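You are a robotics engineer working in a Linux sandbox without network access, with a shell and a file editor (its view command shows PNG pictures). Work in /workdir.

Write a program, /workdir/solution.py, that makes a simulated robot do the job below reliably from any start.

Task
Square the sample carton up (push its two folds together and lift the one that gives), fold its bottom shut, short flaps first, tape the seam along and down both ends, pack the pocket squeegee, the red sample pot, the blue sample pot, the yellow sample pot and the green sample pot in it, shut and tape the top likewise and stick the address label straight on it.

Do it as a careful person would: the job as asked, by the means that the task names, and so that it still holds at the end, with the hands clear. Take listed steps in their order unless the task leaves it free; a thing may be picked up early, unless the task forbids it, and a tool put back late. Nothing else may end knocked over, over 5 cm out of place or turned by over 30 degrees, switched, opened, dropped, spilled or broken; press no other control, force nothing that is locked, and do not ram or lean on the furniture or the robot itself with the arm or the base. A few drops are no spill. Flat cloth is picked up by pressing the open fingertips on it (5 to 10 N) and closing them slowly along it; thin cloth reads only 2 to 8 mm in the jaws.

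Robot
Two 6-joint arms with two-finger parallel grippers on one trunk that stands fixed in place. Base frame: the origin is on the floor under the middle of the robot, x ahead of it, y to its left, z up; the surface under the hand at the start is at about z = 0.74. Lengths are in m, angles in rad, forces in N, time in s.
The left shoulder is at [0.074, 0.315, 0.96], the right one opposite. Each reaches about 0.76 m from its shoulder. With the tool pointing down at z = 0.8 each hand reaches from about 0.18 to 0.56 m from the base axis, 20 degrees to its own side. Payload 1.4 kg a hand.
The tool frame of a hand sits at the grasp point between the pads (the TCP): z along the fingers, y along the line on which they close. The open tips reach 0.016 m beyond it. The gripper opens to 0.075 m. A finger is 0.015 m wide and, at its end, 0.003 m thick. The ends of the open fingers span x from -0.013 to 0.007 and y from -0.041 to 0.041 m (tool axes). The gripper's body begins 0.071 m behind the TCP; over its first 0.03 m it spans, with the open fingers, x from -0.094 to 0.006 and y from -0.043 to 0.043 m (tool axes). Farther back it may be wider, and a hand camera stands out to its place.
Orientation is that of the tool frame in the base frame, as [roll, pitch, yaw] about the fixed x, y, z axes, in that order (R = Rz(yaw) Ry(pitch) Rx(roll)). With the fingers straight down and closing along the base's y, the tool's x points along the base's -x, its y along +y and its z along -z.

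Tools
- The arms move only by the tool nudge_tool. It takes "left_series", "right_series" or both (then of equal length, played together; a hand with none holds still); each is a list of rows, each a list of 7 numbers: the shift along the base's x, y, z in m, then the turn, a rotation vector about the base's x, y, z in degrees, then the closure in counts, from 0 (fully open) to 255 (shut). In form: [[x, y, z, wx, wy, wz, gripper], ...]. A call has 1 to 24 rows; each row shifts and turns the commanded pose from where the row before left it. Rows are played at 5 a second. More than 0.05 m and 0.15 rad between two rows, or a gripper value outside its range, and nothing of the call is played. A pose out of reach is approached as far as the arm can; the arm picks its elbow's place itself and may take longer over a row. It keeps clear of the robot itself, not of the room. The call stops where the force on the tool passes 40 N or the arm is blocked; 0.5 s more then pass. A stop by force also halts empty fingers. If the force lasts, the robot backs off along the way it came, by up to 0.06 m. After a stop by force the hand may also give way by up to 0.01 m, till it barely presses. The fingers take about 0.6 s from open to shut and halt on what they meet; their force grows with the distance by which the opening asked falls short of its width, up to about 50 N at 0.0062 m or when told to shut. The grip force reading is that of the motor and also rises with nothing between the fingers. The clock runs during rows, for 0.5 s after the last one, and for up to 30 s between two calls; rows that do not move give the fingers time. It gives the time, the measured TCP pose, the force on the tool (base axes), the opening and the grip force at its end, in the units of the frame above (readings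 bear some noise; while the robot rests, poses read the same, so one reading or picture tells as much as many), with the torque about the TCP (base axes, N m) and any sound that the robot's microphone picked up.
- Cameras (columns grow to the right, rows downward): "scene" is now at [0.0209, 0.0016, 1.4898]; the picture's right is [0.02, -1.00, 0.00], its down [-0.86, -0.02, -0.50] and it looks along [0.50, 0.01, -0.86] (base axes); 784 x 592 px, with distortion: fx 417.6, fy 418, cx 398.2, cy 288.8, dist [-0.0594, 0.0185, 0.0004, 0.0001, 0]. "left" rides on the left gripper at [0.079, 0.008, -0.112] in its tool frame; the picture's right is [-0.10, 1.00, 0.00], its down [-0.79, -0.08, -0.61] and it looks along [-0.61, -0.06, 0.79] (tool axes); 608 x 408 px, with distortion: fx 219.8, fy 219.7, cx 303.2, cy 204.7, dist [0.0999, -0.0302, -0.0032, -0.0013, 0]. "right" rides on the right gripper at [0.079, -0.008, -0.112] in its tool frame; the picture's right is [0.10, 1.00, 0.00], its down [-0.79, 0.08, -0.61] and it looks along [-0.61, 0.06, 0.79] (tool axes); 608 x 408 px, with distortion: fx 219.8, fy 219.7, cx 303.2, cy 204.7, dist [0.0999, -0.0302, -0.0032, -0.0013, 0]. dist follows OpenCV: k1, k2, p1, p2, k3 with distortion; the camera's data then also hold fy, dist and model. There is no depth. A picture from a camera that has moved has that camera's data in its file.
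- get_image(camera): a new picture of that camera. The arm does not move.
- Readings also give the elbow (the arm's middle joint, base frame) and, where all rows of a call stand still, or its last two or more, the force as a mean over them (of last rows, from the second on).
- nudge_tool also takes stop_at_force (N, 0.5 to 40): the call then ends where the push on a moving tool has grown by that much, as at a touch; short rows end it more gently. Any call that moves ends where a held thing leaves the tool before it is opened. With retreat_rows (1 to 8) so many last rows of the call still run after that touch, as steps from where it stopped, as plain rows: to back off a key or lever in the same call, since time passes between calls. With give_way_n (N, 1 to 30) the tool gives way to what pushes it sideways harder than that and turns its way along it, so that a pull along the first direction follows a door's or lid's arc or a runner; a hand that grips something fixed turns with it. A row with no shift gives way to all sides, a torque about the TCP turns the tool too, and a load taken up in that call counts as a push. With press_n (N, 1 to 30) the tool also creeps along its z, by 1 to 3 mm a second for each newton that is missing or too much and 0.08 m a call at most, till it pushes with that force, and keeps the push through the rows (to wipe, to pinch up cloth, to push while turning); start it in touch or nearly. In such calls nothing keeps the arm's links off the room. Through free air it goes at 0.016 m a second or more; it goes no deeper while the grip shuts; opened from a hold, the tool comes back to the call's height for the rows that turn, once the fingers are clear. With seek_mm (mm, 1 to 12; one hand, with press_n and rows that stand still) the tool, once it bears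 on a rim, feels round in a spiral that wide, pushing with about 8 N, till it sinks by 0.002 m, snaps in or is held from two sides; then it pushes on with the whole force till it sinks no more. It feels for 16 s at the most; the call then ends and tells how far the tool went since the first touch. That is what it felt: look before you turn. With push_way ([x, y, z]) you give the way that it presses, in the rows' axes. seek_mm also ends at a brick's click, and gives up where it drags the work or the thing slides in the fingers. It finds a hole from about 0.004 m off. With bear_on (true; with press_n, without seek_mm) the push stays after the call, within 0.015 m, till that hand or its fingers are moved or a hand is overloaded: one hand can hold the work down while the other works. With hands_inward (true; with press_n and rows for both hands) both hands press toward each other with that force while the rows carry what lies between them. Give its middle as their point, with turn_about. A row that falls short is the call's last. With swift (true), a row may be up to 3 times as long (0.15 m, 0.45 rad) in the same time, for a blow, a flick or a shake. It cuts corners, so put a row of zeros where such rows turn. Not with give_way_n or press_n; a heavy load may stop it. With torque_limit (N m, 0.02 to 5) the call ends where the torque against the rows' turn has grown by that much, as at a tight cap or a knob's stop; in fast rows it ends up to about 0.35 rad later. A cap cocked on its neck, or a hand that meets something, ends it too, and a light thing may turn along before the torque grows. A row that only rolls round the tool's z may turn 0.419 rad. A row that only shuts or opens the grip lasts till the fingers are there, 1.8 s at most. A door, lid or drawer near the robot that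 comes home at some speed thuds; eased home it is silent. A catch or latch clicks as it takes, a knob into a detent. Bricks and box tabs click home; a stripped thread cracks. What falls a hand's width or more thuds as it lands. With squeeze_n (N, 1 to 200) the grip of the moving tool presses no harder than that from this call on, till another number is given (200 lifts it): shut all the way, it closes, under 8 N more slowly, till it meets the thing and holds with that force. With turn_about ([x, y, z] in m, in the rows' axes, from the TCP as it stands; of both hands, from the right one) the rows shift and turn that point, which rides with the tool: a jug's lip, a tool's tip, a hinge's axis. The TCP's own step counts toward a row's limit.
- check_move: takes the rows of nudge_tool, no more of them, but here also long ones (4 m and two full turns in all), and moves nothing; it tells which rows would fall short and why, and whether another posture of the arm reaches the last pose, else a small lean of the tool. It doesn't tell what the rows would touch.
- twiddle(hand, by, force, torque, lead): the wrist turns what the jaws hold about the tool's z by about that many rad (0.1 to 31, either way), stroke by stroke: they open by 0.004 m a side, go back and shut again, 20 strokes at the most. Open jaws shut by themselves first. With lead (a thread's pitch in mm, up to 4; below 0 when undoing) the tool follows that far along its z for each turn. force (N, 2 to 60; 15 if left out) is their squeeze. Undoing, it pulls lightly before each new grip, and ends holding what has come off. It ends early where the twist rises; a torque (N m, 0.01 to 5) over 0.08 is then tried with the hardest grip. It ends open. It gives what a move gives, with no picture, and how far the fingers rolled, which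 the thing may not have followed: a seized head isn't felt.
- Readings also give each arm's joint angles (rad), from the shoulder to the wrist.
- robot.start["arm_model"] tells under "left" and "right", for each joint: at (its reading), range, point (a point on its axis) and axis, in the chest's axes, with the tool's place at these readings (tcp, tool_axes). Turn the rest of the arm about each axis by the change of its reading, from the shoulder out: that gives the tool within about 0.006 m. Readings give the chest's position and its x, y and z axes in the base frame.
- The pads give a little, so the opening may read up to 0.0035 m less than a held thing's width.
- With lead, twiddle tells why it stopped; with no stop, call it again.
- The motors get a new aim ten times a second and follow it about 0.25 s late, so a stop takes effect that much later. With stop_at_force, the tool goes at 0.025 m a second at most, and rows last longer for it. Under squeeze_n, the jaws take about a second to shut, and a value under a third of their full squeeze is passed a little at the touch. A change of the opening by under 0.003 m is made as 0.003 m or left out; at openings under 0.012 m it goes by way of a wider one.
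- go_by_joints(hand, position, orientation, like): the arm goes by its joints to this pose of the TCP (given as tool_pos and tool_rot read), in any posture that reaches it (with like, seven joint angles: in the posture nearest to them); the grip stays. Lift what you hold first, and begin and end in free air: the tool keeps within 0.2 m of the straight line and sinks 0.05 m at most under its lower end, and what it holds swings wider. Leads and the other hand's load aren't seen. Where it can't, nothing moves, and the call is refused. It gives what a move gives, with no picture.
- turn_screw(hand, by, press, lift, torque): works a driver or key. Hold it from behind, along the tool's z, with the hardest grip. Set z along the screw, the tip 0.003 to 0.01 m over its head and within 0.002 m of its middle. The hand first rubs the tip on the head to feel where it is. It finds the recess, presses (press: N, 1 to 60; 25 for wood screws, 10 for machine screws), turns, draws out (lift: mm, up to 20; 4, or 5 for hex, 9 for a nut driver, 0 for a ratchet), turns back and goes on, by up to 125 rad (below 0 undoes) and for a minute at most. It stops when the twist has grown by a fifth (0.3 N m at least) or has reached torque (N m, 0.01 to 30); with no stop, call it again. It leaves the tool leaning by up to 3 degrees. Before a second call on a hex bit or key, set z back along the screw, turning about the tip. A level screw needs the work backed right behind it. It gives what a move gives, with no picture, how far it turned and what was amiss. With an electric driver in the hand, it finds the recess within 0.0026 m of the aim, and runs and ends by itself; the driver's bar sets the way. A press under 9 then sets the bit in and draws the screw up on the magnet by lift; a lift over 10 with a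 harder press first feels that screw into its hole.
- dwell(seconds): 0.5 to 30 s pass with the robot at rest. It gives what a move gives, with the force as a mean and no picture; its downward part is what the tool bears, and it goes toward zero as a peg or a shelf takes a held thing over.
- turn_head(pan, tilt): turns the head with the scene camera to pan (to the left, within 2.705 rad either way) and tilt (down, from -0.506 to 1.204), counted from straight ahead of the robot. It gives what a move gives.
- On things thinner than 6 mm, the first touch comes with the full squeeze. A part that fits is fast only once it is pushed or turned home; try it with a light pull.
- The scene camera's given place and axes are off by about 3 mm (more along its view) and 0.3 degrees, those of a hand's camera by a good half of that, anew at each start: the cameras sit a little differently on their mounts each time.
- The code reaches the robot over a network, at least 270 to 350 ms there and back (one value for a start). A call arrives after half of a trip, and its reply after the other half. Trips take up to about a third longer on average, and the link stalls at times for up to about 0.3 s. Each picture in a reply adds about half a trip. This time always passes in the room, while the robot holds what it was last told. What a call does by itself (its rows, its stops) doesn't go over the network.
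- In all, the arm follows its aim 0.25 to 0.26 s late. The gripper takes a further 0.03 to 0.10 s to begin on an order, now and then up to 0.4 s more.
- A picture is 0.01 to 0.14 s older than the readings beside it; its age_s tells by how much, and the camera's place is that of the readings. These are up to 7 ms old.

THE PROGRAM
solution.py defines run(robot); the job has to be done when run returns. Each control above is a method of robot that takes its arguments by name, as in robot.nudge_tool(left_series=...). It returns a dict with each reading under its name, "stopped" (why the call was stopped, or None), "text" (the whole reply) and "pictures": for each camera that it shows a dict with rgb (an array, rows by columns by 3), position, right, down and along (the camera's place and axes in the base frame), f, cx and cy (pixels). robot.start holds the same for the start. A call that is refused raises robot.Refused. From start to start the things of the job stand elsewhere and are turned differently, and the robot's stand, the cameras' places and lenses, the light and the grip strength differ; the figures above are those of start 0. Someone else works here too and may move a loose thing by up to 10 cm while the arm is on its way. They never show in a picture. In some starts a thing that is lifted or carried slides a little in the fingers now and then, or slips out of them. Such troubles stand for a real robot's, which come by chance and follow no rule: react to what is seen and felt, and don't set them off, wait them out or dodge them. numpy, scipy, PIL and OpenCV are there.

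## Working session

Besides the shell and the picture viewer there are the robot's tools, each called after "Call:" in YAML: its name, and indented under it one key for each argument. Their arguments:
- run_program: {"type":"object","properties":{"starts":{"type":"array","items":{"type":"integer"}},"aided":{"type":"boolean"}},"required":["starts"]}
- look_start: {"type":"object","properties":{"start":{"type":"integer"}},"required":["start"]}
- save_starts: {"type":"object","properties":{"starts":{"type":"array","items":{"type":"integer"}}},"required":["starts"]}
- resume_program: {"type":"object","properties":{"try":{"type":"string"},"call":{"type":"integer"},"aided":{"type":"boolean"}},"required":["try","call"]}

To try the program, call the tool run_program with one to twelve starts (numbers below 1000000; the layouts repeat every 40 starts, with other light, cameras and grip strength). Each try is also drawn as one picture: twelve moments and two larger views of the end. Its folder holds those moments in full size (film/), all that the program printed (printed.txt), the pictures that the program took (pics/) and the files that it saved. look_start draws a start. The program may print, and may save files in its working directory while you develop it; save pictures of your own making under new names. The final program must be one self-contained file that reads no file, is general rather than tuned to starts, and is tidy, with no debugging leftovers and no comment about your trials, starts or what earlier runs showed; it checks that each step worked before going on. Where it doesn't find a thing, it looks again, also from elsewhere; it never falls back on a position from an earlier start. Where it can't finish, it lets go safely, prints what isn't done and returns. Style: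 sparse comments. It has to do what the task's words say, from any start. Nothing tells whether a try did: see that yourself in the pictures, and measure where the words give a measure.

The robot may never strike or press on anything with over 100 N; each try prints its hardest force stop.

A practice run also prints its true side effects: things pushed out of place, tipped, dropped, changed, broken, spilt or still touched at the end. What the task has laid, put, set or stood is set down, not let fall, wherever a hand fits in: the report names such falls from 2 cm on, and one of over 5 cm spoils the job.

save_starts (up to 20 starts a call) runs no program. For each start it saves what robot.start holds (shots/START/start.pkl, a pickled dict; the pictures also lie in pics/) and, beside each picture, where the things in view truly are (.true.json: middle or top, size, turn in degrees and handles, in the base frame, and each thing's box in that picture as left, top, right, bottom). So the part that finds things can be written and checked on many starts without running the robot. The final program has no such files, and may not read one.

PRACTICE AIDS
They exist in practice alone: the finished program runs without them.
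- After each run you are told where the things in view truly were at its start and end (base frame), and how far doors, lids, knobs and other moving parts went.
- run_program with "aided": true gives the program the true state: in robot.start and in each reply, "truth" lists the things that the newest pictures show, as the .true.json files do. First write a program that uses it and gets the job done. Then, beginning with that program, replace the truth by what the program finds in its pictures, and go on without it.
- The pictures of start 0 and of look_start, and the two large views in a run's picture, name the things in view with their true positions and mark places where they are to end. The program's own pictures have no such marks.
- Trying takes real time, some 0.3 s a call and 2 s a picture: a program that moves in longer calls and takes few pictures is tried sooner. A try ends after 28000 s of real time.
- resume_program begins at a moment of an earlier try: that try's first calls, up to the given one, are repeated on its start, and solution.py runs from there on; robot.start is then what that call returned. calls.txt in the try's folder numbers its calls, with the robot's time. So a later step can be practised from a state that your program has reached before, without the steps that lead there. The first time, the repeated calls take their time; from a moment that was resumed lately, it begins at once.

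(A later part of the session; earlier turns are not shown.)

```bash
cd /workdir/dev; cat poses.py
```

```text
FORWARD = {0: 0.126, 90: 0.0785, 180: 0.0528}
ROLLER, ROLLER_RADIUS = vec(0.139, -0.049, 0), 0.012
WALL, PAD_EDGE = HALF_L + 0.002 + ROLLER_RADIUS, vec(0.007, 0, 0.016)
GRIP_AT, GRIP = vec(-0.055, -0.017, -0.006), rot(Y, -15) @ DOWN @ rot(Z, 180)
GUN_BEADS = np.r_[beads((-0.143, -0.017, 0), (-0.03, -0.017, 0), 0.016, 7), [(0.128, -0.04, 0, 0.027), (0.09, -0.02, 0, 0.027)],
                  np.c_[HUB + ring_edges(0.03)[:, 0], np.full(8, 0.029)]]
RIM = Shape([((s * 0.083, 0, 0.006), (0.003, 0.125, 0.006)) for s in (-1, 1)] + [((0, s * 0.123, 0.006), (0.085, 0.003, 0.006)) for s in (-1, 1)])
FULL_TRAY = Shape([((0, 0, -0.1), (0.086, 0.126, 0.112))])
BERTH = Shape([((0, 0.026, 0.037), (0.062, 0.061, 0.039)), ((0, 0, 0.075), (0.044, 0.063, 0.006))])
WELL = Shape([((s * 0.1245, 0, 0.09), (0.02, 0.115, 0.09)) for s in (-1, 1)] + [((0, s * 0.0945, 0.09), (0.145, 0.02, 0.09)) for s in (-1, 1)])
POT_BEADS = np.c_[np.concatenate([ring_edges(0.024).reshape(-1, 3)[::3] + z * Z for z in (0.007, 0.043)]), np.full(32, 0.003)]
SQUEEGEE_BEADS = np.concatenate([beads((-0.042, y, z), (0.042, y, z), 0.003, 7) for y in (-0.024, 0, 0.024) for z in (0.007, 0.023)])


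def held_by(pose, balls):
    """Balls in the axes of a tool."""
    return np.c_[(balls[:, :3] - pose[0]) @ pose[1], balls[:, 3]]


def outline(roll, x):
    """Balls spread over the carton's walls and flaps."""
    grid = np.array([(a, b, 0) for a in np.linspace(-1, 1, 6) for b in (-1, 1)])
    points = np.concatenate([middle + grid * half @ R.T for middle, R, half, _ in Carton(roll).blocks(x)])
    return np.c_[points, np.full(len(points), 0.003)]


def axes_of(x, height=0.0):
    """The carton's middle at a height over the table, its long axis (to the right) and its short one (away)."""
    o, C = standing_at(x)
    return o + height * Z, C[:, 0], C[:, 1]


def leaning(toward, deg, camera):
    """Tool axes for fingers that point down while the hand leans toward a level direction."""
    a = np.radians(deg)
    return frame(-unit(toward) * np.sin(a) - Z * np.cos(a), camera)


def touch(point, R, force=(0, 0, 0), tip=TIP):
    return pressing((point - R @ tip, R), force, point)


def homeward(h, point):
    return vec(0.06 - point[0], 0.3 * SIDE[h] - point[1], 0)


def dragging(h, x, before, force=0.0, height=0.0):
    """A closed hand on the flat carton, leaning sideways, where the fingertips grip best."""
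    point, last = (o - 0.1 * SIDE[h] * u for o, u, _ in (axes_of(y, 0.012 + height) for y in (x, before)))
    home, ahead = homeward(h, point), (point - last) / (np.linalg.norm(point - last) + 0.002)
    R = leaning(home, np.interp(np.linalg.norm(home), (0.25, 0.65), (15, 48)), SIDE[h] * cross(home, Z))
    return touch(point, R, force * (0.3 * ahead - Z))


def tube(x, along, across, height):
    """A point given from the middle of the wall on which the carton lies."""
    o, u, w = axes_of(x, height)
    return o + (along - 0.075 * np.cos(np.radians(x[3]))) * u + across * w


def sheared(x, angle):
    return np.r_[tube(x, 0.075 * np.cos(np.radians(angle)), 0, 0)[:2], x[2], angle, x[4:]]


def backstop(x, post, lean, height=-0.003, gap=0.0, force=0.0):
    """The closed left hand on the table against the left fold. Its post is a place along the fold and a pitch."""
    (_, u, w), (across, pitch) = axes_of(x), post
    point = tube(x, -0.107 - gap, across, height + 0.00015 * pitch)
    return touch(point, rot(u, pitch) @ leaning(-u, lean, -w), force * (0.3 * u - 0.45 * Z))


def scooping(x, along, height, slope):
    """The open right hand's lower fingertip at the flat carton's right fold."""
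    _, u, w = axes_of(x)
    R = leaning(u, 90 - slope, -w)
    return touch(tube(x, along, -0.032, height), R, tip=TIP - np.sign(R[2, 1]) * 0.0405 * Y)


def squeezing(x, post, length, force=0.0):
    """The lifted right fold between the open fingers, at that distance from the left fold."""
    fold = vec(-0.105, 0) + length * rot(Z, 20)[:2, 0]
    point = tube(x, fold[0], 0, fold[1])
    return pressing(scooping(x, *fold - 0.087 * rot(Z, 35)[:2, 0], 35), force * unit(tube(x, -0.105, post[0], 0) - point), point)


def shearing(x, post, angle, force=0.0, gap=0.0):
    """Upright closed fingers that push the right fold toward the left one, with the walls at that angle."""
    _, u, w = axes_of(x)
    a, across = np.radians(angle), post[0] - 0.01
    fold = tube(x, 0.105 + 0.152 * np.cos(a), across, 0.004 + 0.152 * np.sin(a))
    inward = unit(tube(x, -0.105, across, 0) - fold)
    point, below = fold - gap * inward, min(np.interp(angle, (30, 70), (0.018, 0.008)), fold[2] - TABLE - 0.02)
    return pressing((point + 0.009 * u - below * Z, frame(-Z, -w)), force * inward, point)


def on_tube(x, angle, down=0.0, over=0.0, height=0.0):
    """The closed right hand on the upper wall, pushing down the side walls, which stand at that angle, and across them."""
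    _, u, w = axes_of(x)
    up = rot(w, -angle) @ u
    return touch(tube(x, 0.065, -0.01, 0.005 + height) + 0.152 * up, leaning(u, 38, -w), over * cross(up, w) - down * up)


def clamp(x, height, stance, force=0.0, gap=0.0, weight=0.0):
    """Both closed hands on the middles of the end walls. The stance is a pitch and a turn, for both or for each."""
    c, u, w = axes_of(x, height)
    return {h: touch(c - SIDE[h] * (HALF_L + gap) * u, rot(Z, turn) @ rot(u, pitch) @ leaning(-SIDE[h] * u, 42, -w),
                     force * SIDE[h] * u + weight / 2 * Z)
            for h, (pitch, turn) in zip(SIDE, np.broadcast_to(stance, (2, 2)))}


def on_short_flap(h, rim, angle, moment=0.0):
    c, u, w = rim
    n, a = -SIDE[h] * u, np.radians(angle)
    out, lever = n * np.cos(a) + Z * np.sin(a), np.interp(angle, (80, 135), (0.06, 0.042))
    point = c + HALF_L * n + lever * (Z * np.cos(a) - n * np.sin(a)) + 0.003 * out - 0.032 * w
    return touch(point, leaning(n, np.interp(angle, (0, 90, 135), (35, 28, 16)), -w), -moment / lever * out)


def inside_short_flap(h, rim, angle, moment=0.0):
    c, u, w = rim
    n, a = -SIDE[h] * u, np.radians(angle)
    out = n * np.cos(a) + Z * np.sin(a)
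    point = c + HALF_L * n + 0.055 * (Z * np.cos(a) - n * np.sin(a)) - 0.006 * out - 0.01 * w
    return touch(point, rot(u, 15) @ leaning(n, np.interp(angle, (-55, 0), (25, 0)), -w), moment / 0.055 * out)


def inside_long_flap(h, rim, angle, moment=0.0):
    """The left hand inside the far flap, or the right one inside the near flap."""
    c, u, w = rim
    n, a = SIDE[h] * w, np.radians(angle)
    out = n * np.cos(a) + Z * np.sin(a)
    point = c + 0.004 * Z + HALF_W * n + 0.056 * (Z * np.cos(a) - n * np.sin(a)) - 0.005 * out
    return touch(point, rot(u, 10) @ leaning(-SIDE[h] * u, 42, -SIDE[h] * u - 0.27 * w), moment / 0.056 * out)


def on_flap_root(rim, share=0.0, away=0.0, height=0.0):
    """The right hand on the folded short flap at its end, near the crease, where the flap gives least."""
    c, u, w = rim
    lean = unit(u - 0.6 * w)
    return touch(c + 0.091 * u - 0.028 * w + (height - 0.0064 * share) * Z, leaning(lean, 40, cross(lean, Z)), away * w - 16 * share * Z)


def astride_near_flap(rim, share=0.0, away=0.0, height=0.0):
    """The right hand's jaws on the upright near flap, just above its crease."""
    c, u, w = rim
    return touch(c + 0.075 * u - (HALF_W - 0.001) * w + (0.014 + height) * Z, leaning(u, 6, -u), away * w - 6 * share * Z)


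def on_long_flap(rim, side, along, angle, moment, R, pull=0.0):
    """A fingertip on the far (1) or the near (-1) long flap. R makes the tool's axes from the way out of the flap."""
    c, u, w = rim
    n, a = side * w, np.radians(angle)
    out, up = n * np.cos(a) + Z * np.sin(a), Z * np.cos(a) - n * np.sin(a)
    point = c + 0.004 * Z + along * u + HALF_W * n + 0.058 * up + 0.003 * out
    return touch(point, R(out), -moment / 0.058 * (out + 0.3 * np.cos(a) * up) - pull * n, vec(-0.003, 0, 0.017))


def on_near_flap(rim, angle, moment=0.0):
    return on_long_flap(rim, -1, 0.03, angle, moment, lambda out: leaning(-rim[2], np.interp(angle, (30, 88), (20, 30)), -rim[1]))


def on_far_flap(rim, angle, moment=0.0):
    """The left hand rolls with the flap, so that the side of its fingertip, which grips best, stays on it."""
    z = leaning(rot(Z, -np.interp(angle, (20, 70), (38, 12))) @ -rim[1], np.interp(angle, (0, 20, 45, 70), (73, 67, 54, 44)), X)[:, 2]
    return on_long_flap(rim, 1, 0.06, angle, moment, lambda out: frame(z, cross(out, z)))


def holding_far_flap(rim, angle, moment=0.0, pull=0.0):
    """The left hand turned so that the near flap can pass it."""
    R = leaning(rot(Z, -np.interp(angle, (45, 88), (28, 16))) @ -rim[1], np.interp(angle, (45, 88), (55, 47)), -rim[2])
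    return on_long_flap(rim, 1, 0.0, angle, moment, lambda out: R, pull)


def on_seam(top, force=0.0, height=0.0):
    """The open left hand with a finger on each long flap."""
    c, u, _ = top
    return touch(c - 0.04 * u + height * Z, leaning(-u, 45, -u), -force * Z, PAD_EDGE)


def on_corner(top, force=0.0, height=0.0, pull=0.0):
    c, u, w = top
    R = leaning(rot(Z, 144) @ u, 61, rot(Z, 193) @ u)
    return touch(c - 0.07 * u + 0.054 * w + height * Z, R, -force * Z - pull * u, vec(0.004, 0, 0.016))


def facing_end(h, top, turn, roll, aside):
    """The hand whose camera sees the end wall at its side, clear of the fingers."""
    out = -SIDE[h] * top[1]
    sight = leaning(rot(Z, -turn) @ out, 48, Z)
    R = sight @ rot(Z, roll) @ rot(X, aside) @ rot(Y, 17)
    return touch(top[0] + HALF_L * out - 0.03 * Z - 0.25 * sight[:, 2], R, tip=vec(0.079, 0, -0.112))[:2]


def rolling(top, along, height, lean, force=(0, 0, 0)):
    """The gun nose down with its roller there, to lay tape from the right end to the left."""
    c, u, w = top
    point, G = c + along * u + height * Z, rot(w, -lean) @ np.column_stack([-Z, u, -w])
    return pressing((point + G @ (GRIP_AT - ROLLER), G @ GRIP), force, point)


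def roller_of(pose):
    return pose[0] + pose[1] @ GRIP.T @ (ROLLER - GRIP_AT)


def on_handle(x, turn=0.0, grip=GRIP):
    o, G = standing_at(x)
    return o + G @ GRIP_AT + GUN_HEIGHT * Z, rot(Z, turn) @ G @ grip


def pinching(point, along, dip, turn):
    """The right hand on the near end of a label that runs that way."""
    across = cross(Z, along)
    return touch(point, rot(across, dip) @ rot(Z, turn) @ frame(along, across))


def laying(middle, along, height, turn):
    """The hand with the label, whose far end lies in its place."""
    return pinching(middle + (0.057 - np.sqrt(0.1 ** 2 - min(height, 0.064) ** 2)) * along + height * Z, along, 25, turn)


def on_label(h, middle, u, along, force=0.0, height=0.0):
    n = -SIDE[h] * u
    return touch(middle + along * n + height * Z, leaning(n, 45, n), -force * Z, PAD_EDGE)
```

```bash
cd /workdir/dev; sed -n 1,260p job.py
```

```text
SHAPES = {'tray': RIM, 'feeder': BERTH, 'gun': GUN, 'squeegee': SQUEEGEE, **dict.fromkeys(POTS, POT)}
ROLLING, TAPING = vec(0.41, -0.06, -90), vec(0.43, -0.1, -53)
PANS = -0.1, 0.15, -0.35


def called(name):
    return name + ' pot' * (name in POTS)


class Bench:
    """Finds the things and gets the hands and the carton to where a step needs them."""

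    def __init__(self, robot):
        self.body = Body(robot)
        self.room = Room(self.body)
        self.things = self.room.things
        self.pan = self.view = self.seen = self.gun_home = None
        self.in_hand = self.upright = self.label_turn = self.grip_for_label = None
        self.packed, self.backdrops, self.loose, self.flap_blocked = [], {}, {}, False
        self.rng = np.random.default_rng(0)

    @property
    def carton(self):
        return self.things['carton'][1]

    @property
    def roll(self):
        return self.things['carton'][0].roll

    def expect(self, spot=None, roll=None, walls=None, short=None, long=None):
        x = self.carton.copy()
        for part, value in ((np.s_[:3], spot), (3, walls), ([5, 7], short), ([4, 6], long)):
            if value is not None:
                x[part] = value
        self.things['carton'] = Carton(self.roll if roll is None else roll), x

    def rim(self, x):
        return axes_of(x, MIDDLE[self.roll] + 0.047)

    def top(self, x):
        return axes_of(x, MIDDLE[self.roll] + 0.053)

    def look(self, pan=PANS[0]):
        if self.pan != pan:
            self.body.call('turn_head', pan=pan, tilt=1.0)
            self.pan = pan
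        self.view = self.body.look()
        return self.view

    def park(self, *hands):
        goals = {h: PARK[h] for h in hands or SIDE if np.linalg.norm(self.body.aim(h)[0] - PARK[h][0]) > 0.02}
        if goals:
            self.room.travel(**goals)

    def head_views(self, h):
        self.park(h)
        for pan in (0.4, 0.1, 0.7):
            yield self.look(pan * SIDE[h])

    def hand_views(self, h):
        for turn in (0, -30, 30):
            R = rot(Z, turn * SIDE[h] + 15 * (h == 'left') - 15)
            self.room.travel(**{h: (vec(0.06, 0.3 * SIDE[h], 1.0) + 0.27 * R[:, 0], R @ rot(Y, -5) @ DOWN)})
            yield self.body.look(h)

    def views(self, h, by_hand):
        """Pictures of one side of the table."""
        for source in (self.hand_views, self.head_views) if by_hand else (self.head_views, self.hand_views):
            yield from source(h)

    def spot(self, view, name):
        def misleading(point):
            on_carton = (abs((point - self.carton[:2]) @ rot(Z, self.carton[2])[:2, :2]) < (HALF_L, HALF_W)).all()
            return on_carton or not in_sight(view, vec(*point, TABLE + 0.03), self.room.poster)
        pots, last = ([self.things[key][1] for key in keys if key in self.things] for keys in (POTS, [name]))
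        if name in POTS:
            return find_pot(view, name, misleading)
        if name == 'squeegee':
            return find_squeegee(view, last, pots, self.room.solids([name, 'tray']), misleading)
        if name == 'tray':
            return find_tray(view, self.things['squeegee'][1], pots)
        return {'feeder': find_label, 'gun': find_gun}[name](view)

    def credit(self, name, x):
        """A thing is likeliest where it was last seen."""
        if name not in self.things:
            return 0.0
        return np.interp(np.linalg.norm((x - self.things[name][1])[:2]), (0.008, 0.016, 0.12, 0.16), (0.07, 0, 0, -0.12))

    def search(self, h, *names, also=(), by_hand=False):
        """Looks from place to place until the things are seen clearly, or else takes their best sightings."""
        fits = {name: [] for name in (*names, *also)}

        def settle(name, least):
            if surest(fits[name], least) is not None:
                self.things[name] = SHAPES[name], surest(fits.pop(name), least)
        for view in self.views(h, by_hand):
            for name in list(fits):
                fits[name] += [(x, score + self.credit(name, x)) for x, score in self.spot(view, name)]
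                settle(name, 0.78)
            if not set(fits) & set(names):
                return
        for name in set(fits) & set(names):
            settle(name, 0.56)
            if name in fits:
                raise Trouble(f'the {called(name)} was not found')

    def calibrate(self):
        """Learns how the arms and cameras truly stand. Gives a new picture, if the carton lay still meanwhile."""
        body = self.body
        self.park()
        views = [self.look(pan) for pan in (0.4, -0.55, -0.1)]
        view, (flat, share) = max(((view, find_flat(view)) for view in views[::-1]), key=lambda seen: min(seen[1][1], 0.8))
        if share < 0.5:
            raise Trouble('the flat carton was not found')
        survey, good = Survey(body, view, flat), dict.fromkeys(SIDE, 0)
        for other in views:
            if other is not view:
                survey.add(other)
        for h in SIDE:
            for pose in survey_poses(h, flat, self.room.judge(h, width=0.075), self.rng):
                self.room.travel(**{h: pose})
                good[h] += survey.add(body.look(h))
            self.park(h)
        flat = survey.finish()
        self.things['carton'] = Carton(0), flat_carton(flat)
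        view = self.look()
        return view if min(good.values()) > 2 and np.abs((find_flat(view)[0] - flat) * vec(1, 1, 0.15)).max() < 0.004 else None

    def take_stock(self):
        view = self.calibrate() or self.calibrate() or self.calibrate()
        if view is None:
            raise Trouble('the hands could not be checked against the carton')
        self.room.edge = find_table_edge(view)
        self.backdrops = {pan: backdrop(view if pan == PANS[0] else self.look(pan), self.carton) for pan in PANS}
        feet = [ends for ends in starmap(find_poster, product(self.backdrops.values(), (0.2, 0.26, 0.32))) if ends is not None]
        if feet:
            self.room.add_poster(max(feet, key=lambda ends: min(ends[1, 1] - ends[0, 1], 0.38)))
        self.search('left', *POTS, 'squeegee')
        self.search('left', 'tray')
        self.search('right', 'feeder', 'gun')
        self.gun_home, self.room.unknown_below = self.things['gun'][1], TABLE
        self.park()
        self.see_carton()

    def locate(self, pan, walls=0.0, short=0.0, long=0.0, former=None):
        """The carton in a new picture and how well it fits. Its angles are free by so much; it may lie as it formerly did."""
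        view, (shape, x) = self.look(pan), self.things['carton']
        if x[3] < 3 and not walls:
            flat, share = find_flat(view)
            return shape, flat_carton(flat), share + 0.06
        view.backdrop = self.backdrops[pan]
        others, angles = self.room.solids(['carton']), vec(walls, long, short, long, short)

        def likely(shape, guess):
            rough = fit(view, shape, guess, (0.12, 0.12, 35, walls, 0, 0, 0, 0), others, 7200)[0]
            return shape, *fit(view, shape, rough, (0.012, 0.012, 5, *angles), others)
        states = [x]
        if walls and not shape.roll:
            states += [np.r_[x[:3], angle, x[4:]] for angle in (10, 35, 60, 88) if abs(angle - x[3]) > 12]
        for flap in np.flatnonzero(angles[1:]) + 4:
            states += [np.where(np.arange(8) == flap, angle, y) for y in states for angle in (5, 50) if abs(angle - x[flap]) > 22]
        fits = [(shape, *fit(view, shape, x, (0.025, 0.025, 10, *angles), others, 2400 if any(angles) else 1200))]
        fits += [likely(shape, y) for y in states] + ([likely(*former)] if former else [])
        trust = [(1.03 if y is fits[0][1] else 1) * (1.08 if abs(y - x)[3:].max() < 22 else 1) for _, y, _ in fits]
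        shape, x, share = fits[np.argmax(np.multiply(trust, [explained(view, s, y, others) for s, y, _ in fits]))]
        if walls and x[3] > 45 and not shape.roll:
            x = fit(view, MOUTH, x, (0, 0, 0, *angles), others, 200)[0]
        return shape, x, share

    def see_carton(self, **free):
        sightings = []
        for pan in PANS:
            sightings.append((*self.locate(pan, **free), pan, self.view))
            if sightings[-1][2] > 0.6:
                break
        shape, x, share, *seen = max(sightings, key=lambda sighting: sighting[2])
        if share < 0.48:
            raise Trouble('the carton is not as it should be')
        self.things['carton'], self.seen = (shape, x), seen
        return x

    def in_place(self):
        pan, before = self.seen
        view = self.look(pan)
        view.backdrop = before.backdrop
        return still_there(before, view, *self.things['carton']) > 0.45

    def ways_up(self, station, height, skip=()):
        return {h: way_up(self.room.judge(h, skip, self.body.opening(h), self.room.held[h]), pose, height) for h, pose in station.items()}

    def descend(self, ways):
        self.body.move(**{h: way[-2::-1] for h, way in ways.items()}, step=0.025)
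        if max(self.body.lag(h)[2] for h in ways) > 0.014:
            raise Trouble('a hand came down on something')
        self.body.settle(*ways)

    def rise(self, height, *hands, skip=()):
        self.body.relax(*hands)
        self.body.move(**{h: way[1:] for h, way in self.ways_up({h: self.body.aim(h) for h in hands}, height, skip).items()}, step=0.03)

    def begin(self, station, height, need=None, usual=None, **openings):
        """Brings the hands down to their first station at the carton, which is first put where the step has room."""
        for _ in range(4):
            if need:
                self.arrange(need, usual)
            poses = station(self.carton)
            self.body.jaws(rows=1, **{h: openings.get(h, 0) for h in poses})
            ways = self.ways_up(poses, height)
            self.room.travel(**{h: way[-1] for h, way in ways.items()})
            if self.in_place():
                self.descend(ways)
                return self.carton
            self.park(*ways)
            self.see_carton()
        raise Trouble('the carton does not stay in its place')

    def finish(self, height, **free):
        self.rise(height, *SIDE)
        self.park()
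        return self.see_carton(**free)

    def standing_room(self, roll, x, pressed=True):
        gap = Blocks(self.room.blocks(['carton']) + FULL_TRAY.blocks(self.things['tray'][1])).clearance(outline(roll, x))
        return min(gap, 3 * gap - 0.012, 0.5 * (x[0] - self.room.edge - (0.095 if roll % 180 and pressed else 0.05)))

    def clamp_room(self, roll, *spots, askew=False):
        """The room that both hands have on the carton at these spots, and their best stances."""
        best = dict.fromkeys(SIDE, (-1.0, (0, 0)))
        for turn, pitch, h in product((0, -8, 8, -16, 16) if askew else (0,), (30, 45, 15, 58, 0, -15, 70), SIDE):
            if best[h][0] < (0.004 if turn else 0.012):
                room = self.room.spare([{h: clamp(x, MIDDLE[roll], (pitch, turn), 0, 0.018)[h]} for x in spots])
                best[h] = max(best[h], (room - 0.0003 * abs(turn), (pitch, turn)))
        rooms, stances = zip(*best.values())
        return min(rooms), stances

    def arrange(self, need, usual, pressed=True):
        """Puts the carton where a step has the room that it needs, near its usual spot."""
        upright = self.carton[3] > 45

        def worth(spot, clamped=upright):
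            x = np.r_[spot, self.carton[3:]]
            room = min(self.standing_room(self.roll, x, pressed), 0.012)
            room = room - 0.1 if room < -0.01 else min(room, need(x), self.clamp_room(self.roll, x)[0] if clamped else 1.0)
            return room - 0.0007 * (((spot - usual) / vec(0.08, 0.08, 12)) ** 2).sum()
        if worth(self.carton[:3], False) > 0.008:
            return
        best = aim = best_spot(worth, usual)
        play = vec(0.006, 0.006, 2.5)
        for slack in (0.004, 0.006, 0.008):
            now = worth(self.carton[:3], False)
            if now > worth(best) - slack or (upright or now > 0) and (abs(self.carton[:3] - best) < play).all():
                return
            if not upright:
                self.slide(aim)
                aim = best + np.clip(aim - self.carton[:3], -play, play)
            elif self.clamp_room(self.roll, self.carton, askew=True)[0] > -0.008:
                self.carry(best)
```

```bash
cd /workdir/dev; sed -n 260,380p job.py; echo ......; sed -n 540,900p job.py
```

```text
                self.carry(best)

    def sliding_way(self, x, spot):
        """Spots that lead the flat carton past the things beside it."""
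        def leg(a, b):
            return np.linspace(a, b, int(max(np.linalg.norm((b - a)[:2]) / 0.02, abs(b - a)[2] / 8)) + 2)

        def room(way):
            rooms = [min(0.02, self.standing_room(0, np.r_[y, self.carton[3:]])) for y in way]
            return min(rooms) + 0.2 * np.mean(rooms) - 0.0002 * len(way)
        halfways = (x + (spot - x) * shares for shares in product((0, 0.5, 1), repeat=3))
        return max((np.r_[leg(x, halfway), leg(halfway, spot)[1:]] for halfway in halfways), key=room)

    def slide(self, spot):
        body = self.body
        x = self.begin(lambda x: {h: dragging(h, x, x, 0, 0.015) for h in SIDE}, 0.08)[:3]
        body.move(**{h: [dragging(h, x, x, force) for force in (0, 6)] for h in SIDE}, step=0.008)
        off = {h: (body.pose(h)[0] - body.aim(h)[0]) * vec(1, 1, 0) for h in SIDE}
        way = [*self.sliding_way(x, spot), spot, spot]
        body.follow([{h: shifted(dragging(h, b, a, 6), off[h]) for h in SIDE} for a, b in zip(way, way[1:])], limit=5, yielding=SIDE, step=0.012)
        body.let_up(*SIDE)
        self.expect(spot)
        self.finish(0.07)

    def take(self, stance, need=None, usual=None):
        height = MIDDLE[self.roll]

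        def station(x):
            if self.room.spare([clamp(x, height, stance(x), 0, 0.015)]) < -0.012:
                raise Trouble('the hands have no room at the carton')
            return clamp(x, height, stance(x), 0, 0.02)
        x = self.begin(station, 0.08, need, usual)
        self.body.through([clamp(x, height, stance(x), force) for force in (0, self.clamp_force())], step=0.008, rest=2)
        return x, stance(x)

    def clamp_force(self):
        return 10 if self.packed else 6

    def convey(self, stations, **pace):
        """Moves the clamped carton a stretch at a time, as long as it keeps the hands apart."""
        body = self.body
        for k in range(0, len(stations), 2):
            body.through(stations[k:k + 2], **pace)
            felt, meant = (np.linalg.norm(where('left')[0] - where('right')[0]) for where in (body.pose, body.aim))
            if felt < meant - 0.02:
                raise Trouble('the carton slipped from the hands')

    def put(self, spot, roll, stance, **free):
        height = MIDDLE[roll]
        self.body.through([clamp(spot, height - 0.002, stance, self.clamp_force()), clamp(spot, height, stance),
                           clamp(spot, height, stance, 0, 0.022)], step=0.008)
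        self.expect(spot, roll)
        self.finish(0.08, **free)

    def carry(self, goal):
        """Carries the carton toward a spot, as far as the hands have room without a new hold."""
        def hold(*spots):
            return self.clamp_room(self.roll, *spots, askew=self.clamp_room(self.roll, self.carton)[0] < 0.003)
        x = self.carton[:3]
        enough = min(0.008, hold(x)[0], hold(goal)[0]) - 0.002
        spot = next((y for y in np.linspace(goal, x, 4)[:3] if hold(x, y)[0] > enough), (x + goal) / 2)
        x, stance = self.take(lambda x: hold(x, spot)[1])
        swept = np.concatenate([outline(self.roll, y) for y in np.linspace(x, np.r_[spot, x[3:]], 12)])
        blocks = Blocks(self.room.blocks(['carton']))
        lift = max((0.018, 0.028, 0.042, 0.065), key=lambda up: min(0.004, blocks.clearance(swept + vec(0, 0, up - 0.008, 0))) - 0.05 * up)
        height, force, weight = MIDDLE[self.roll] + lift, self.clamp_force(), 0.6 * len(self.packed)
        self.convey([clamp(y, height, stance, force, weight=weight) for y in np.linspace(x[:3], spot, 6)], step=0.012, turn=0.05)
        self.put(spot, self.roll, stance, walls=16 * (self.roll == 0))

    def rolling_room(self, x, stance=(66, 0)):
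        """The lying tube must also stand far enough off for its mouth to show."""
        return min(self.room.spare([clamp(x, MIDDLE[self.roll], stance, 0, 0.015)]), 1.0 if self.roll else 0.3 * (x[0] - 0.32))

    def roll_over(self):
        """Turns the carton a quarter turn forward between both hands."""
        roll, below, ahead = self.roll, MIDDLE[self.roll], FORWARD[self.roll]

        def station(spot, share, force=0.0):
            a = np.radians(88 * share)
            height = below * np.cos(a) + ahead * np.sin(a) + np.interp(share, (0, 0.7, 1), (0.02, 0.016, 0.006))
            return clamp(x[:3] + min(1.0, 2 * share) * (spot - x[:3]), height, (first - 88 * share, 0), force)

        def worth(spot):
            load = held_by(clamp(x, below, (first, 0))['left'], outline(roll, x))
            room = min(self.room.spare([station(spot, share) for share in (0.25, 0.5, 0.75)], loads=(load, NOTHING)),
                       self.room.spare([clamp(spot, ahead, (first - 88, 0), 0, 0.015)]),
                       self.standing_room(roll + 90, np.r_[spot, x[3:]]), self.clamp_room(roll + 90, spot)[0])
            return min(room, 0.012) - 0.0007 * (((spot - ROLLING) / vec(0.05, 0.05, 8)) ** 2).sum()
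        self.loose = {}
        x, (first, _) = self.take(lambda x: max(((66, 0), (58, 0), (73, 0)), key=lambda s: min(0.01, self.rolling_room(x, s))),
                                  self.rolling_room, ROLLING)
        spot = best_spot(worth, ROLLING)
        self.loose = {'walls': 8 * (roll == 0), 'former': self.things['carton']}
        self.expect(spot, roll + 90, short=0, long=0)
        self.convey([station(spot, share, 6) for share in np.linspace(0, 1, 14)], step=0.02, turn=0.08)
        self.put(spot, roll + 90, (first - 88, 0), **self.loose)
        if self.roll == roll:
            raise Trouble('the carton falls back')


def roomiest(room, choices):
    """The room that the first choice leaves, and that choice; where it is tight, the same for the best one."""
    first = min(0.012, room(choices[0])), choices[0]
    return first if first[0] > 0.007 else max(first, *((min(0.007, room(c)) - 0.001 * k, c) for k, c in enumerate(choices[1:])))


def best_spot(worth, usual):
    best = vec(*usual)
    for enough, ys, turns in ((0.011, (-0.08, -0.03, 0.02, 0.07), (-14, 0, 14)), (0.003, (-0.12, 0.11, 0.15, 0.19), (-20, -7, 7, 20))):
        if worth(best) < enough:
            start = max((vec(x, y, turn) + usual for x in (-0.09, -0.045, 0, 0.045) for y in ys for turn in turns), key=worth)
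            best = max(best, climb(worth, start, (0.025, 0.025, 8), 90, 0.011), key=worth)
    if worth(best) < 0.003:
        starts = sorted(usual + vec(0.08, 0.12, 16) * np.random.default_rng(0).uniform(-1, 1, (300, 3)), key=worth)
        best = max(best, *(climb(worth, start, (0.012, 0.015, 4), 70) for start in starts[-3:]), key=worth)
    return best


def flat_carton(x):
    return vec(*x[:2] + 0.075 * _rz(x[2])[:2, 0], np.degrees(x[2]), 2, 0, 0, 0, 0)

......
                return self.expect(short=88)
        raise Trouble('the short flaps do not stay down')

    def taping_room(self, x):
        top, r = self.top(x), ROLLER_RADIUS
        u, loads = top[1], (NOTHING, held_by((GRIP_AT, GRIP), GUN_BEADS))
        early = (WALL + 0.015, -0.055, 5), (WALL, 0.018, 8), (0.025, r, 15, -8 * Z)
        late = (-WALL - 0.008, r + 0.002, 33), (-WALL - 0.006, -0.012, 45), (-WALL, -0.058, 47, 4 * u), (-WALL - 0.02, -0.05, 32)
        return min(self.room.spare([{'left': on_seam(top, 18), 'right': rolling(top, *w)} for w in early], (0.036, 0.024), loads),
                   self.room.spare([{'left': on_corner(top, 12), 'right': rolling(top, *w)} for w in late], (0, 0.024), loads))

    def steadying(self):
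        """The right hand's hold and opening while the far flap is folded. Over the goods it must keep the short flap down."""
        return (on_flap_root, 0.0) if self.packed else (astride_near_flap, 0.04)

    def folding_room(self, x):
        rim = self.rim(x)
        room = self.room.spare([{'left': on_far_flap(rim, -22), 'right': self.steadying()[0](rim, 1)}, {'left': on_far_flap(rim, 88, 0.6)},
                                {'left': holding_far_flap(rim, 88, 1.0), 'right': on_near_flap(rim, -22)}])
        return min(room, 0.009 + 0.25 * self.taping_room(x))

    def crease(self, h, first, station):
        """Leads one hand's long flap shut. A station is made from the angle, the moment and the other hand's counterpush."""
        for angle in (-8, 0, 6, 13, 21, 29, 37, 46, 55, 64, 73, 81, 88):
            if angle > first - 12:
                moment = np.interp(angle, (-5, 0, 10, 35, 90), (0, 0.2, 0.4, 0.48, 0.46))
                self.body.move(**station(angle, moment, 14 * moment * np.cos(np.radians(angle))), step=0.012)
                self.body.correct(h, 5, False)
                self.flap_blocked = np.linalg.norm(self.body.lag(h)) > 0.04
                if self.flap_blocked:
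                    raise Trouble('a long flap is blocked')

    def fold_far(self):
        """The right hand keeps the carton in place."""
        body, (hold, opening) = self.body, self.steadying()

        def station(x):
            return {'left': on_far_flap(self.rim(x), min(x[6], 0) - 22), 'right': hold(self.rim(x), height=0.02)}
        x = self.begin(station, 0.07, self.folding_room, TAPING, right=opening)
        rim = self.rim(x)
        try:
            if opening:
                body.move(right=hold(rim), step=0.008)
                body.jaws(right=0.001)
            body.follow([{'right': hold(rim, share)} for share in (0.12, 0.55, 1)], limit=4, yielding=['right'], step=0.008)
            self.crease('left', min(x[6], 0), lambda a, moment, push: {'left': on_far_flap(rim, a, moment), 'right': hold(rim, 1, push)})
            body.wait(8)
            body.relax('left')
            body.move(left=[on_far_flap(rim, a, max(0, a - 55) / 90) for a in (88, 78, 68, 58, 48, 30)], step=0.012)
        finally:
            body.let_up(*SIDE)
            body.jaws(right=opening)
        body.move(right=shifted(body.aim('right'), 0.025 * Z), step=0.012)
        self.expect(long=(x[4], 48))

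    def fold_near(self):
        """The left hand keeps the carton in place and the far flap down."""
        body = self.body
        x = self.begin(lambda x: {'left': holding_far_flap(self.rim(x), x[6] - 16), 'right': on_near_flap(self.rim(x), x[4] - 22)}, 0.05, self.folding_room, TAPING)
        rim = self.rim(x)
        body.follow([{'left': holding_far_flap(rim, x[6] + share * (88 - x[6]), 0.52 * share)} for share in (0, 0.25, 0.5, 0.75, 1)], limit=4, step=0.012)
        body.follow([{'left': holding_far_flap(rim, 88, moment)} for moment in (0.8, 1.0)], limit=4, yielding=['left'], step=0.012)
        self.crease('right', x[4], lambda a, moment, push: {'left': holding_far_flap(rim, 88, np.interp(a, (40, 85), (1.0, 0.6)), push),
                                                            'right': on_near_flap(rim, a, moment)})
        body.wait(30)
        # The left hand leaves first: its fingertip may have dug into the card.
        for h, on_flap in (('left', holding_far_flap), ('right', on_near_flap)):
            way = [on_flap(rim, a, max(0, a - 55) / 90) for a in (88, 78, 68, 58, 48, 36)]
            body.relax(h)
            body.move(**{h: way + [shifted(way[-1], 0.04 * Z)] * (h == 'left')}, step=0.012)
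        self.expect(long=52)

    def fold_long(self):
        if self.flap_blocked and self.carton[6] < 15:
            self.fold_short()
        self.loose = {'long': 16}
        for _ in range(5):
            (self.fold_far if self.carton[6] < 32 else self.fold_near)()
            if self.finish(0.06, long=16)[[4, 6]].min() > 40:
                return
        raise Trouble('the long flaps do not stay down')

    def close_look(self, h, name, confirmed):
        """A thing's place, turn and height as the hand above it sees them; in glare, a place confirmed from elsewhere."""
        view, (shape, x), others = self.body.look(h), self.things[name], self.room.solids([name])
        fits = [fit(view, shape, (*x, 0), (span, span, 6 * (name not in POTS), 0.008), others, 2400) for span in (0.006, 0.013, 0.02)]
        if name == 'gun':
            fits = [fit_gun(view, rough) for rough, _ in fits]
        least = 0.66 if name == 'squeegee' else 0.8
        return surest([*fits, (vec(*x, 0), 0.85 * least)], 0 if confirmed else least)

    def hover(self, h, name, grasp, opening):
        """Lowers an open hand round a thing after a close look at it."""
        confirmed = False
        for count in range(5):
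            shape, x = self.things[name]
            pose = grasp(x)
            self.body.jaws(**{h: opening}, rows=1)
            ways = self.ways_up({h: pose}, 0.085, [name])
            self.room.travel(**{h: ways[h][-1]})
            seen = self.close_look(h, name, confirmed)
            if seen is not None:
                self.things[name] = shape, seen[:3]
                turn, o = rot(Z, seen[2] - x[2]), standing_at(x)[0] - (seen[3] - np.clip(seen[3], -0.004, 0.003)) * Z
                way = [(standing_at(seen)[0] + turn @ (p - o), turn @ R) for p, R in ways[h]]
                if np.linalg.norm(seen[:2] - x[:2]) > 0.005 and min(self.body.margin(h, pose) for pose in way[:-1]) < 0.07:
                    continue
                self.descend({h: way[1:]})
                self.body.move(**{h: way[0]}, step=0.015)
                if self.body.lag(h)[2] < (0.02 if name == 'gun' else 0.012):
                    self.body.settle(h)
                    return way[0]
                self.rise(0.085, h, skip=[name])
            self.search(h, name, by_hand=count % 2)
            confirmed = np.linalg.norm((self.things[name][1] - x)[:2]) < 0.008
        raise Trouble(f'the {called(name)} is not where it was seen')

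    def lift_gun(self, grasp):
        body = self.body
        for _ in range(3):
            pose = self.hover('right', 'gun', grasp, 0.06)
            body.jaws(right=0, rows=5)
            if 0.017 < body.width('right') < 0.03:
                x = self.things.pop('gun')[1]
                o, G = standing_at(x)
                self.room.held['right'] = held_by(pose, carried(GUN_BEADS, o + GUN_HEIGHT * Z, G))
                body.load['right'] = 3.7, (o + G @ vec(0.015, 0, GUN_HEIGHT) - pose[0]) @ pose[1]
                return x
            body.jaws(right=0.06)
            self.rise(0.09, 'right')
            self.search('right', 'gun')
        raise Trouble('the tape gun could not be gripped')

    def leave_gun(self, x):
        self.body.load['right'], self.room.held['right'], self.things['gun'] = (0.0, np.zeros(3)), NOTHING, (GUN, x)

    def lay_gun(self, x, pose):
        body = self.body
        body.move(right=shifted(pose, 0.012 * Z), step=0.02)
        body.settle('right')
        body.move(right=pose, step=0.008)
        self.leave_gun(x)
        body.move(right=pose)
        body.jaws(right=0.06)
        self.rise(0.09, 'right', skip=['gun'])

    def wrist_turn(self, x):
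        """How far the gun must be turned for the hand to take it with the camera toward its nose."""
        return next((turn for turn in range(0, 60, 2) if self.body.margin('right', on_handle(turned_gun(x, turn))) > 0.09), 60)

    def gun_at_hand(self):
        return turned_gun(self.gun_home, self.wrist_turn(self.gun_home))

    def shift_gun(self, goal):
        """Moves the gun just over the table. The hand leans sideways if it does not reach the handle otherwise."""
        def hold(x, pitch, lean):
            return shifted(on_handle(x, grip=rot(X, lean) @ rot(Y, -pitch) @ DOWN), 0.0005 * abs(lean) * Z)

        def worth(x, pitch, lean):
            margins = (self.body.margin('right', pose) for pose in (hold(x, pitch, lean), hold(goal, pitch, 0)))
            return min(0.2, *margins) - 0.003 * abs(lean)

        def grasp(x):
            plans.append(max(product((5, 15, 25, 35), range(-32, 33, 4)), key=lambda angles: worth(x, *angles)))
            return hold(x, *plans[-1])
        plans = []
        x = self.lift_gun(grasp)
        pitch, lean = plans[-1]
        way = [hold(x + share * (goal - x), pitch, (1 - share) * lean) for share in np.linspace(0, 1, 5)]
        self.body.move(right=[shifted(pose, 0.015 * Z) for pose in way], step=0.015, turn=0.06)
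        self.lay_gun(goal, way[-1])

    def has_gun(self):
        if 'gun' not in self.things and self.body.width('right') < 0.012:
            self.leave_gun(self.gun_home)
        return 'gun' not in self.things

    def take_gun(self):
        self.search('right', 'gun')
        if self.wrist_turn(self.things['gun'][1]) > 8:
            self.shift_gun(self.gun_at_hand())

        def grasp(x):
            if self.wrist_turn(x) > 16:
                raise Trouble('the tape gun does not lie at hand')
            return on_handle(x, self.wrist_turn(x))
        self.lift_gun(grasp)
        self.room.held['right'] = held_by((GRIP_AT, GRIP), GUN_BEADS)
        self.rise(0.12, 'right')

    def return_gun(self):
        x = self.gun_at_hand()
        ways = self.ways_up({'right': shifted(on_handle(x), 0.012 * Z)}, 0.11)
        self.room.travel(right=ways['right'][-1])
        self.body.move(right=ways['right'][:0:-1], step=0.025)
        self.lay_gun(x, on_handle(x))

    def straighten_gun(self):
        self.search('right', 'gun')
        if (abs(self.things['gun'][1] - self.gun_home) > (0.03, 0.03, 20)).any():
            self.shift_gun(self.gun_home)
        self.park()

    def hold_seam(self):
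        """Presses both long flaps shut with the left hand. Gives its pose for a push along the seam."""
        body = self.body
        top = self.top(self.begin(lambda x: {'left': on_seam(self.top(x), 0, 0.055)}, 0.04, left=0.07))
        body.follow([{'left': on_seam(top, force, z)} for force, z in ((1, 0.032), (4, 0.022), (8, 0.012), (14, 0.002))], limit=3, step=0.012)
        body.jaws(left=0.036)
        body.relax('left')
        body.move(left=on_seam(top, 18), step=0.012)
        p, R = body.pose('left')

        def brace(push):
            return pressing((p, R), push * top[1] - 18 * Z, p + R @ PAD_EDGE)
        body.move(left=brace(0), step=0.012)
        self.expect(long=90)
        return brace

    def glide(self, top, *way):
        """Takes the gun through the air, round an edge of the carton."""
        self.body.relax('right')
        self.body.move(right=[rolling(top, *w) for w in way], step=0.01, turn=0.05)
        self.body.settle('right')

    def roll_tape(self, top, *way):
        """Rolls the gun on the carton. Gives how far the roller stands from its aim at the end."""
        for w in way:
            self.body.follow([{'right': rolling(top, *w)}], limit=6, yielding=['right'], step=0.008, turn=0.05)
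            lag = roller_of(self.body.pose('right')) - roller_of(self.body.aim('right'))
            if abs(lag[2]) > 0.03 or self.body.width('right') < 0.012:
                raise Trouble('the tape gun lost its way on the carton')
        return lag

    def start_tape(self, top, brace):
        """Sticks the tape's end to the right wall and rolls it up. Gives the carton's top as the roller felt it."""
        body, u = self.body, top[1]
        self.room.travel(right=rolling(top, WALL + 0.02, 0.05, 5))
        for force, lean in ((6, 5), (8, -3), (9, 1)):
            self.glide(top, (WALL + 0.012, -0.056, lean))
            self.roll_tape(top, (WALL, -0.056, lean, -2 * u))
            body.heard = ''
            body.move(left=brace(0.7 * force), right=rolling(top, WALL, -0.056, lean, -force * u), step=0.008)
            off = self.roll_tape(top, *[(WALL, z, lean, -force * u) for z in (-0.045, -0.033, -0.021, -0.011)]) @ u
            top = (top[0] + (off - np.clip(off, -0.005, 0.005)) * u, *top[1:])
            body.relax('right')
            body.move(left=brace(0), right=rolling(top, WALL + 0.003, -0.007, lean), step=0.01)
            if 'rip' in body.heard:
                return top
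            self.glide(top, (WALL + 0.012, -0.011, 5))
        raise Trouble('the tape does not stick')

    def lay_tape(self, top, hold):
        """Rolls the tape along the seam. The left hand makes way and then presses on a corner with that force."""
        body, u, r = self.body, top[1], ROLLER_RADIUS

        def along(*places):
            return [(s, r, np.interp(s, (-0.1, -0.02, 0.025, 0.1), (32, 20, 15, 12)), -np.interp(s, (-0.1, -0.06), (6, 8)) * Z) for s in places]
        self.glide(top, (WALL + 0.002, 0.018, 8), (HALF_L - 0.01, 0.018, 12))
        self.roll_tape(top, (HALF_L - 0.011, r, 12, -3 * Z), *along(0.095, 0.078, 0.06, 0.042, 0.025))
        body.move(left=[(*body.aim('left'), 0.15 * body.goal['left'][2]), shifted(on_seam(top, 0, 0.025), -0.025 * u)], step=0.012)
        body.jaws(left=0, rows=1)
        body.move(left=[on_corner(top, 0, 0.03), on_corner(top, 0, 0.012)], step=0.02)
        body.settle('left')
        body.follow([{'left': on_corner(top, force)} for force in (3, 8, hold)], limit=3, yielding=['left'], step=0.012)
        self.roll_tape(top, *along(0.02, 0, -0.02, -0.04, -0.06, -0.08, -0.095))
        self.glide(top, (-0.098, r + 0.002, 32), (-0.105, r + 0.008, 32), (-WALL - 0.008, r + 0.002, 33))

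    def end_tape(self, top, hold):
        """Rolls the tape down the left wall while the left hand holds against it."""
        body, u = self.body, top[1]

        def press(depth, force):
            body.move(left=on_corner(top, hold, pull=0.7 * (force - 2)), right=rolling(top, -WALL, -depth, 47, force * u), step=0.008)
        for force, *approach in ((6.5, -0.002, 38), (8, -0.046, 47)):
            self.glide(top, (-WALL - 0.008, *approach), (-WALL - 0.006, -0.012, 45))
            self.roll_tape(top, (-WALL, -0.012, 46, 2 * u))
            press(0.013, force)
            self.roll_tape(top, (-WALL, -0.022, 47, force * u))
            body.heard = ''
            self.roll_tape(top, *[(-WALL, z, 47, force * u) for z in (-0.034, -0.046)])
            if 'rip' in body.heard:
                break
            press(0.046, 2)
        press(0.058, force)
        press(0.058, 4)

    def cut_tape(self, top):
        body, u = self.body, top[1]
        body.heard = ''
        for lean in (42, 37, 32, 28, 24):
            if lean > 35 or 'snap' not in body.heard:
                self.roll_tape(top, (-WALL, -0.058, lean, 4 * u))
        body.relax('right')
        away = (-WALL - 0.002, -0.058, 32), (-WALL - 0.02, -0.05, 30), (-WALL - 0.02, 0, 22), (-WALL - 0.015, 0.06, 15)
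        body.move(right=[rolling(top, *w) for w in away], step=0.012)
        body.move(right=rolling(top, 0.15, 0.07, 10))

    def leave_corner(self):
        """Rocks the left hand upright on its fingertip, which may have dug into the card, and lifts it off."""
        self.body.let_up('left')
        p, R = self.body.aim('left')
        tip, axis = p + R @ PAD_EDGE, cross(Z, R[:, 2])
        self.body.move(left=[touch(tip, rot(axis, a) @ R, -2 * Z, PAD_EDGE) for a in np.linspace(0, 35, 5)], step=0.012)
        self.rise(0.07, 'left')

    def end_views(self, h, top):
        yield self.seen[1]
        for turn in (35, 10, 55):
            room = self.room.judge(h, width=self.body.width(h), apart=True)
            poses = [facing_end(h, top, turn, *angles) for angles in product(range(0, 360, 20), (-30, 0, 30))]
            pose = max(poses, key=lambda pose: min(room(pose), 0.035) + 0.002 * np.vdot(pose[1], PARK[h][1]))
            if room(pose) > 0.015:
                self.room.travel(**{h: pose})
                view = self.body.look(h)
                self.park(h)
                yield view

    def is_taped(self):
        c, u, w = top = self.top(self.see_carton())
        return (taped_share(self.seen[1], c - 0.09 * u, c + 0.09 * u, w) > 0.6
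                and all(any(shows_tab(view, c, -SIDE[h] * u) for view in self.end_views(h, top)) for h in SIDE))

    def tape(self):
        self.loose = {'long': 16}
        for _ in range(2):
            self.arrange(self.taping_room, TAPING)
            self.take_gun()
            self.see_carton()
            brace = self.hold_seam()
            top = self.start_tape(self.top(self.see_carton()), brace)
            hold = 10.5 if self.packed else 14
            self.lay_tape(top, hold)
            self.end_tape(top, hold)
            self.cut_tape(top)
            self.leave_corner()
            self.return_gun()
            self.park()
            if self.is_taped():
                return self.expect(short=90)
        raise Trouble('the tape does not lie on the seam')
```

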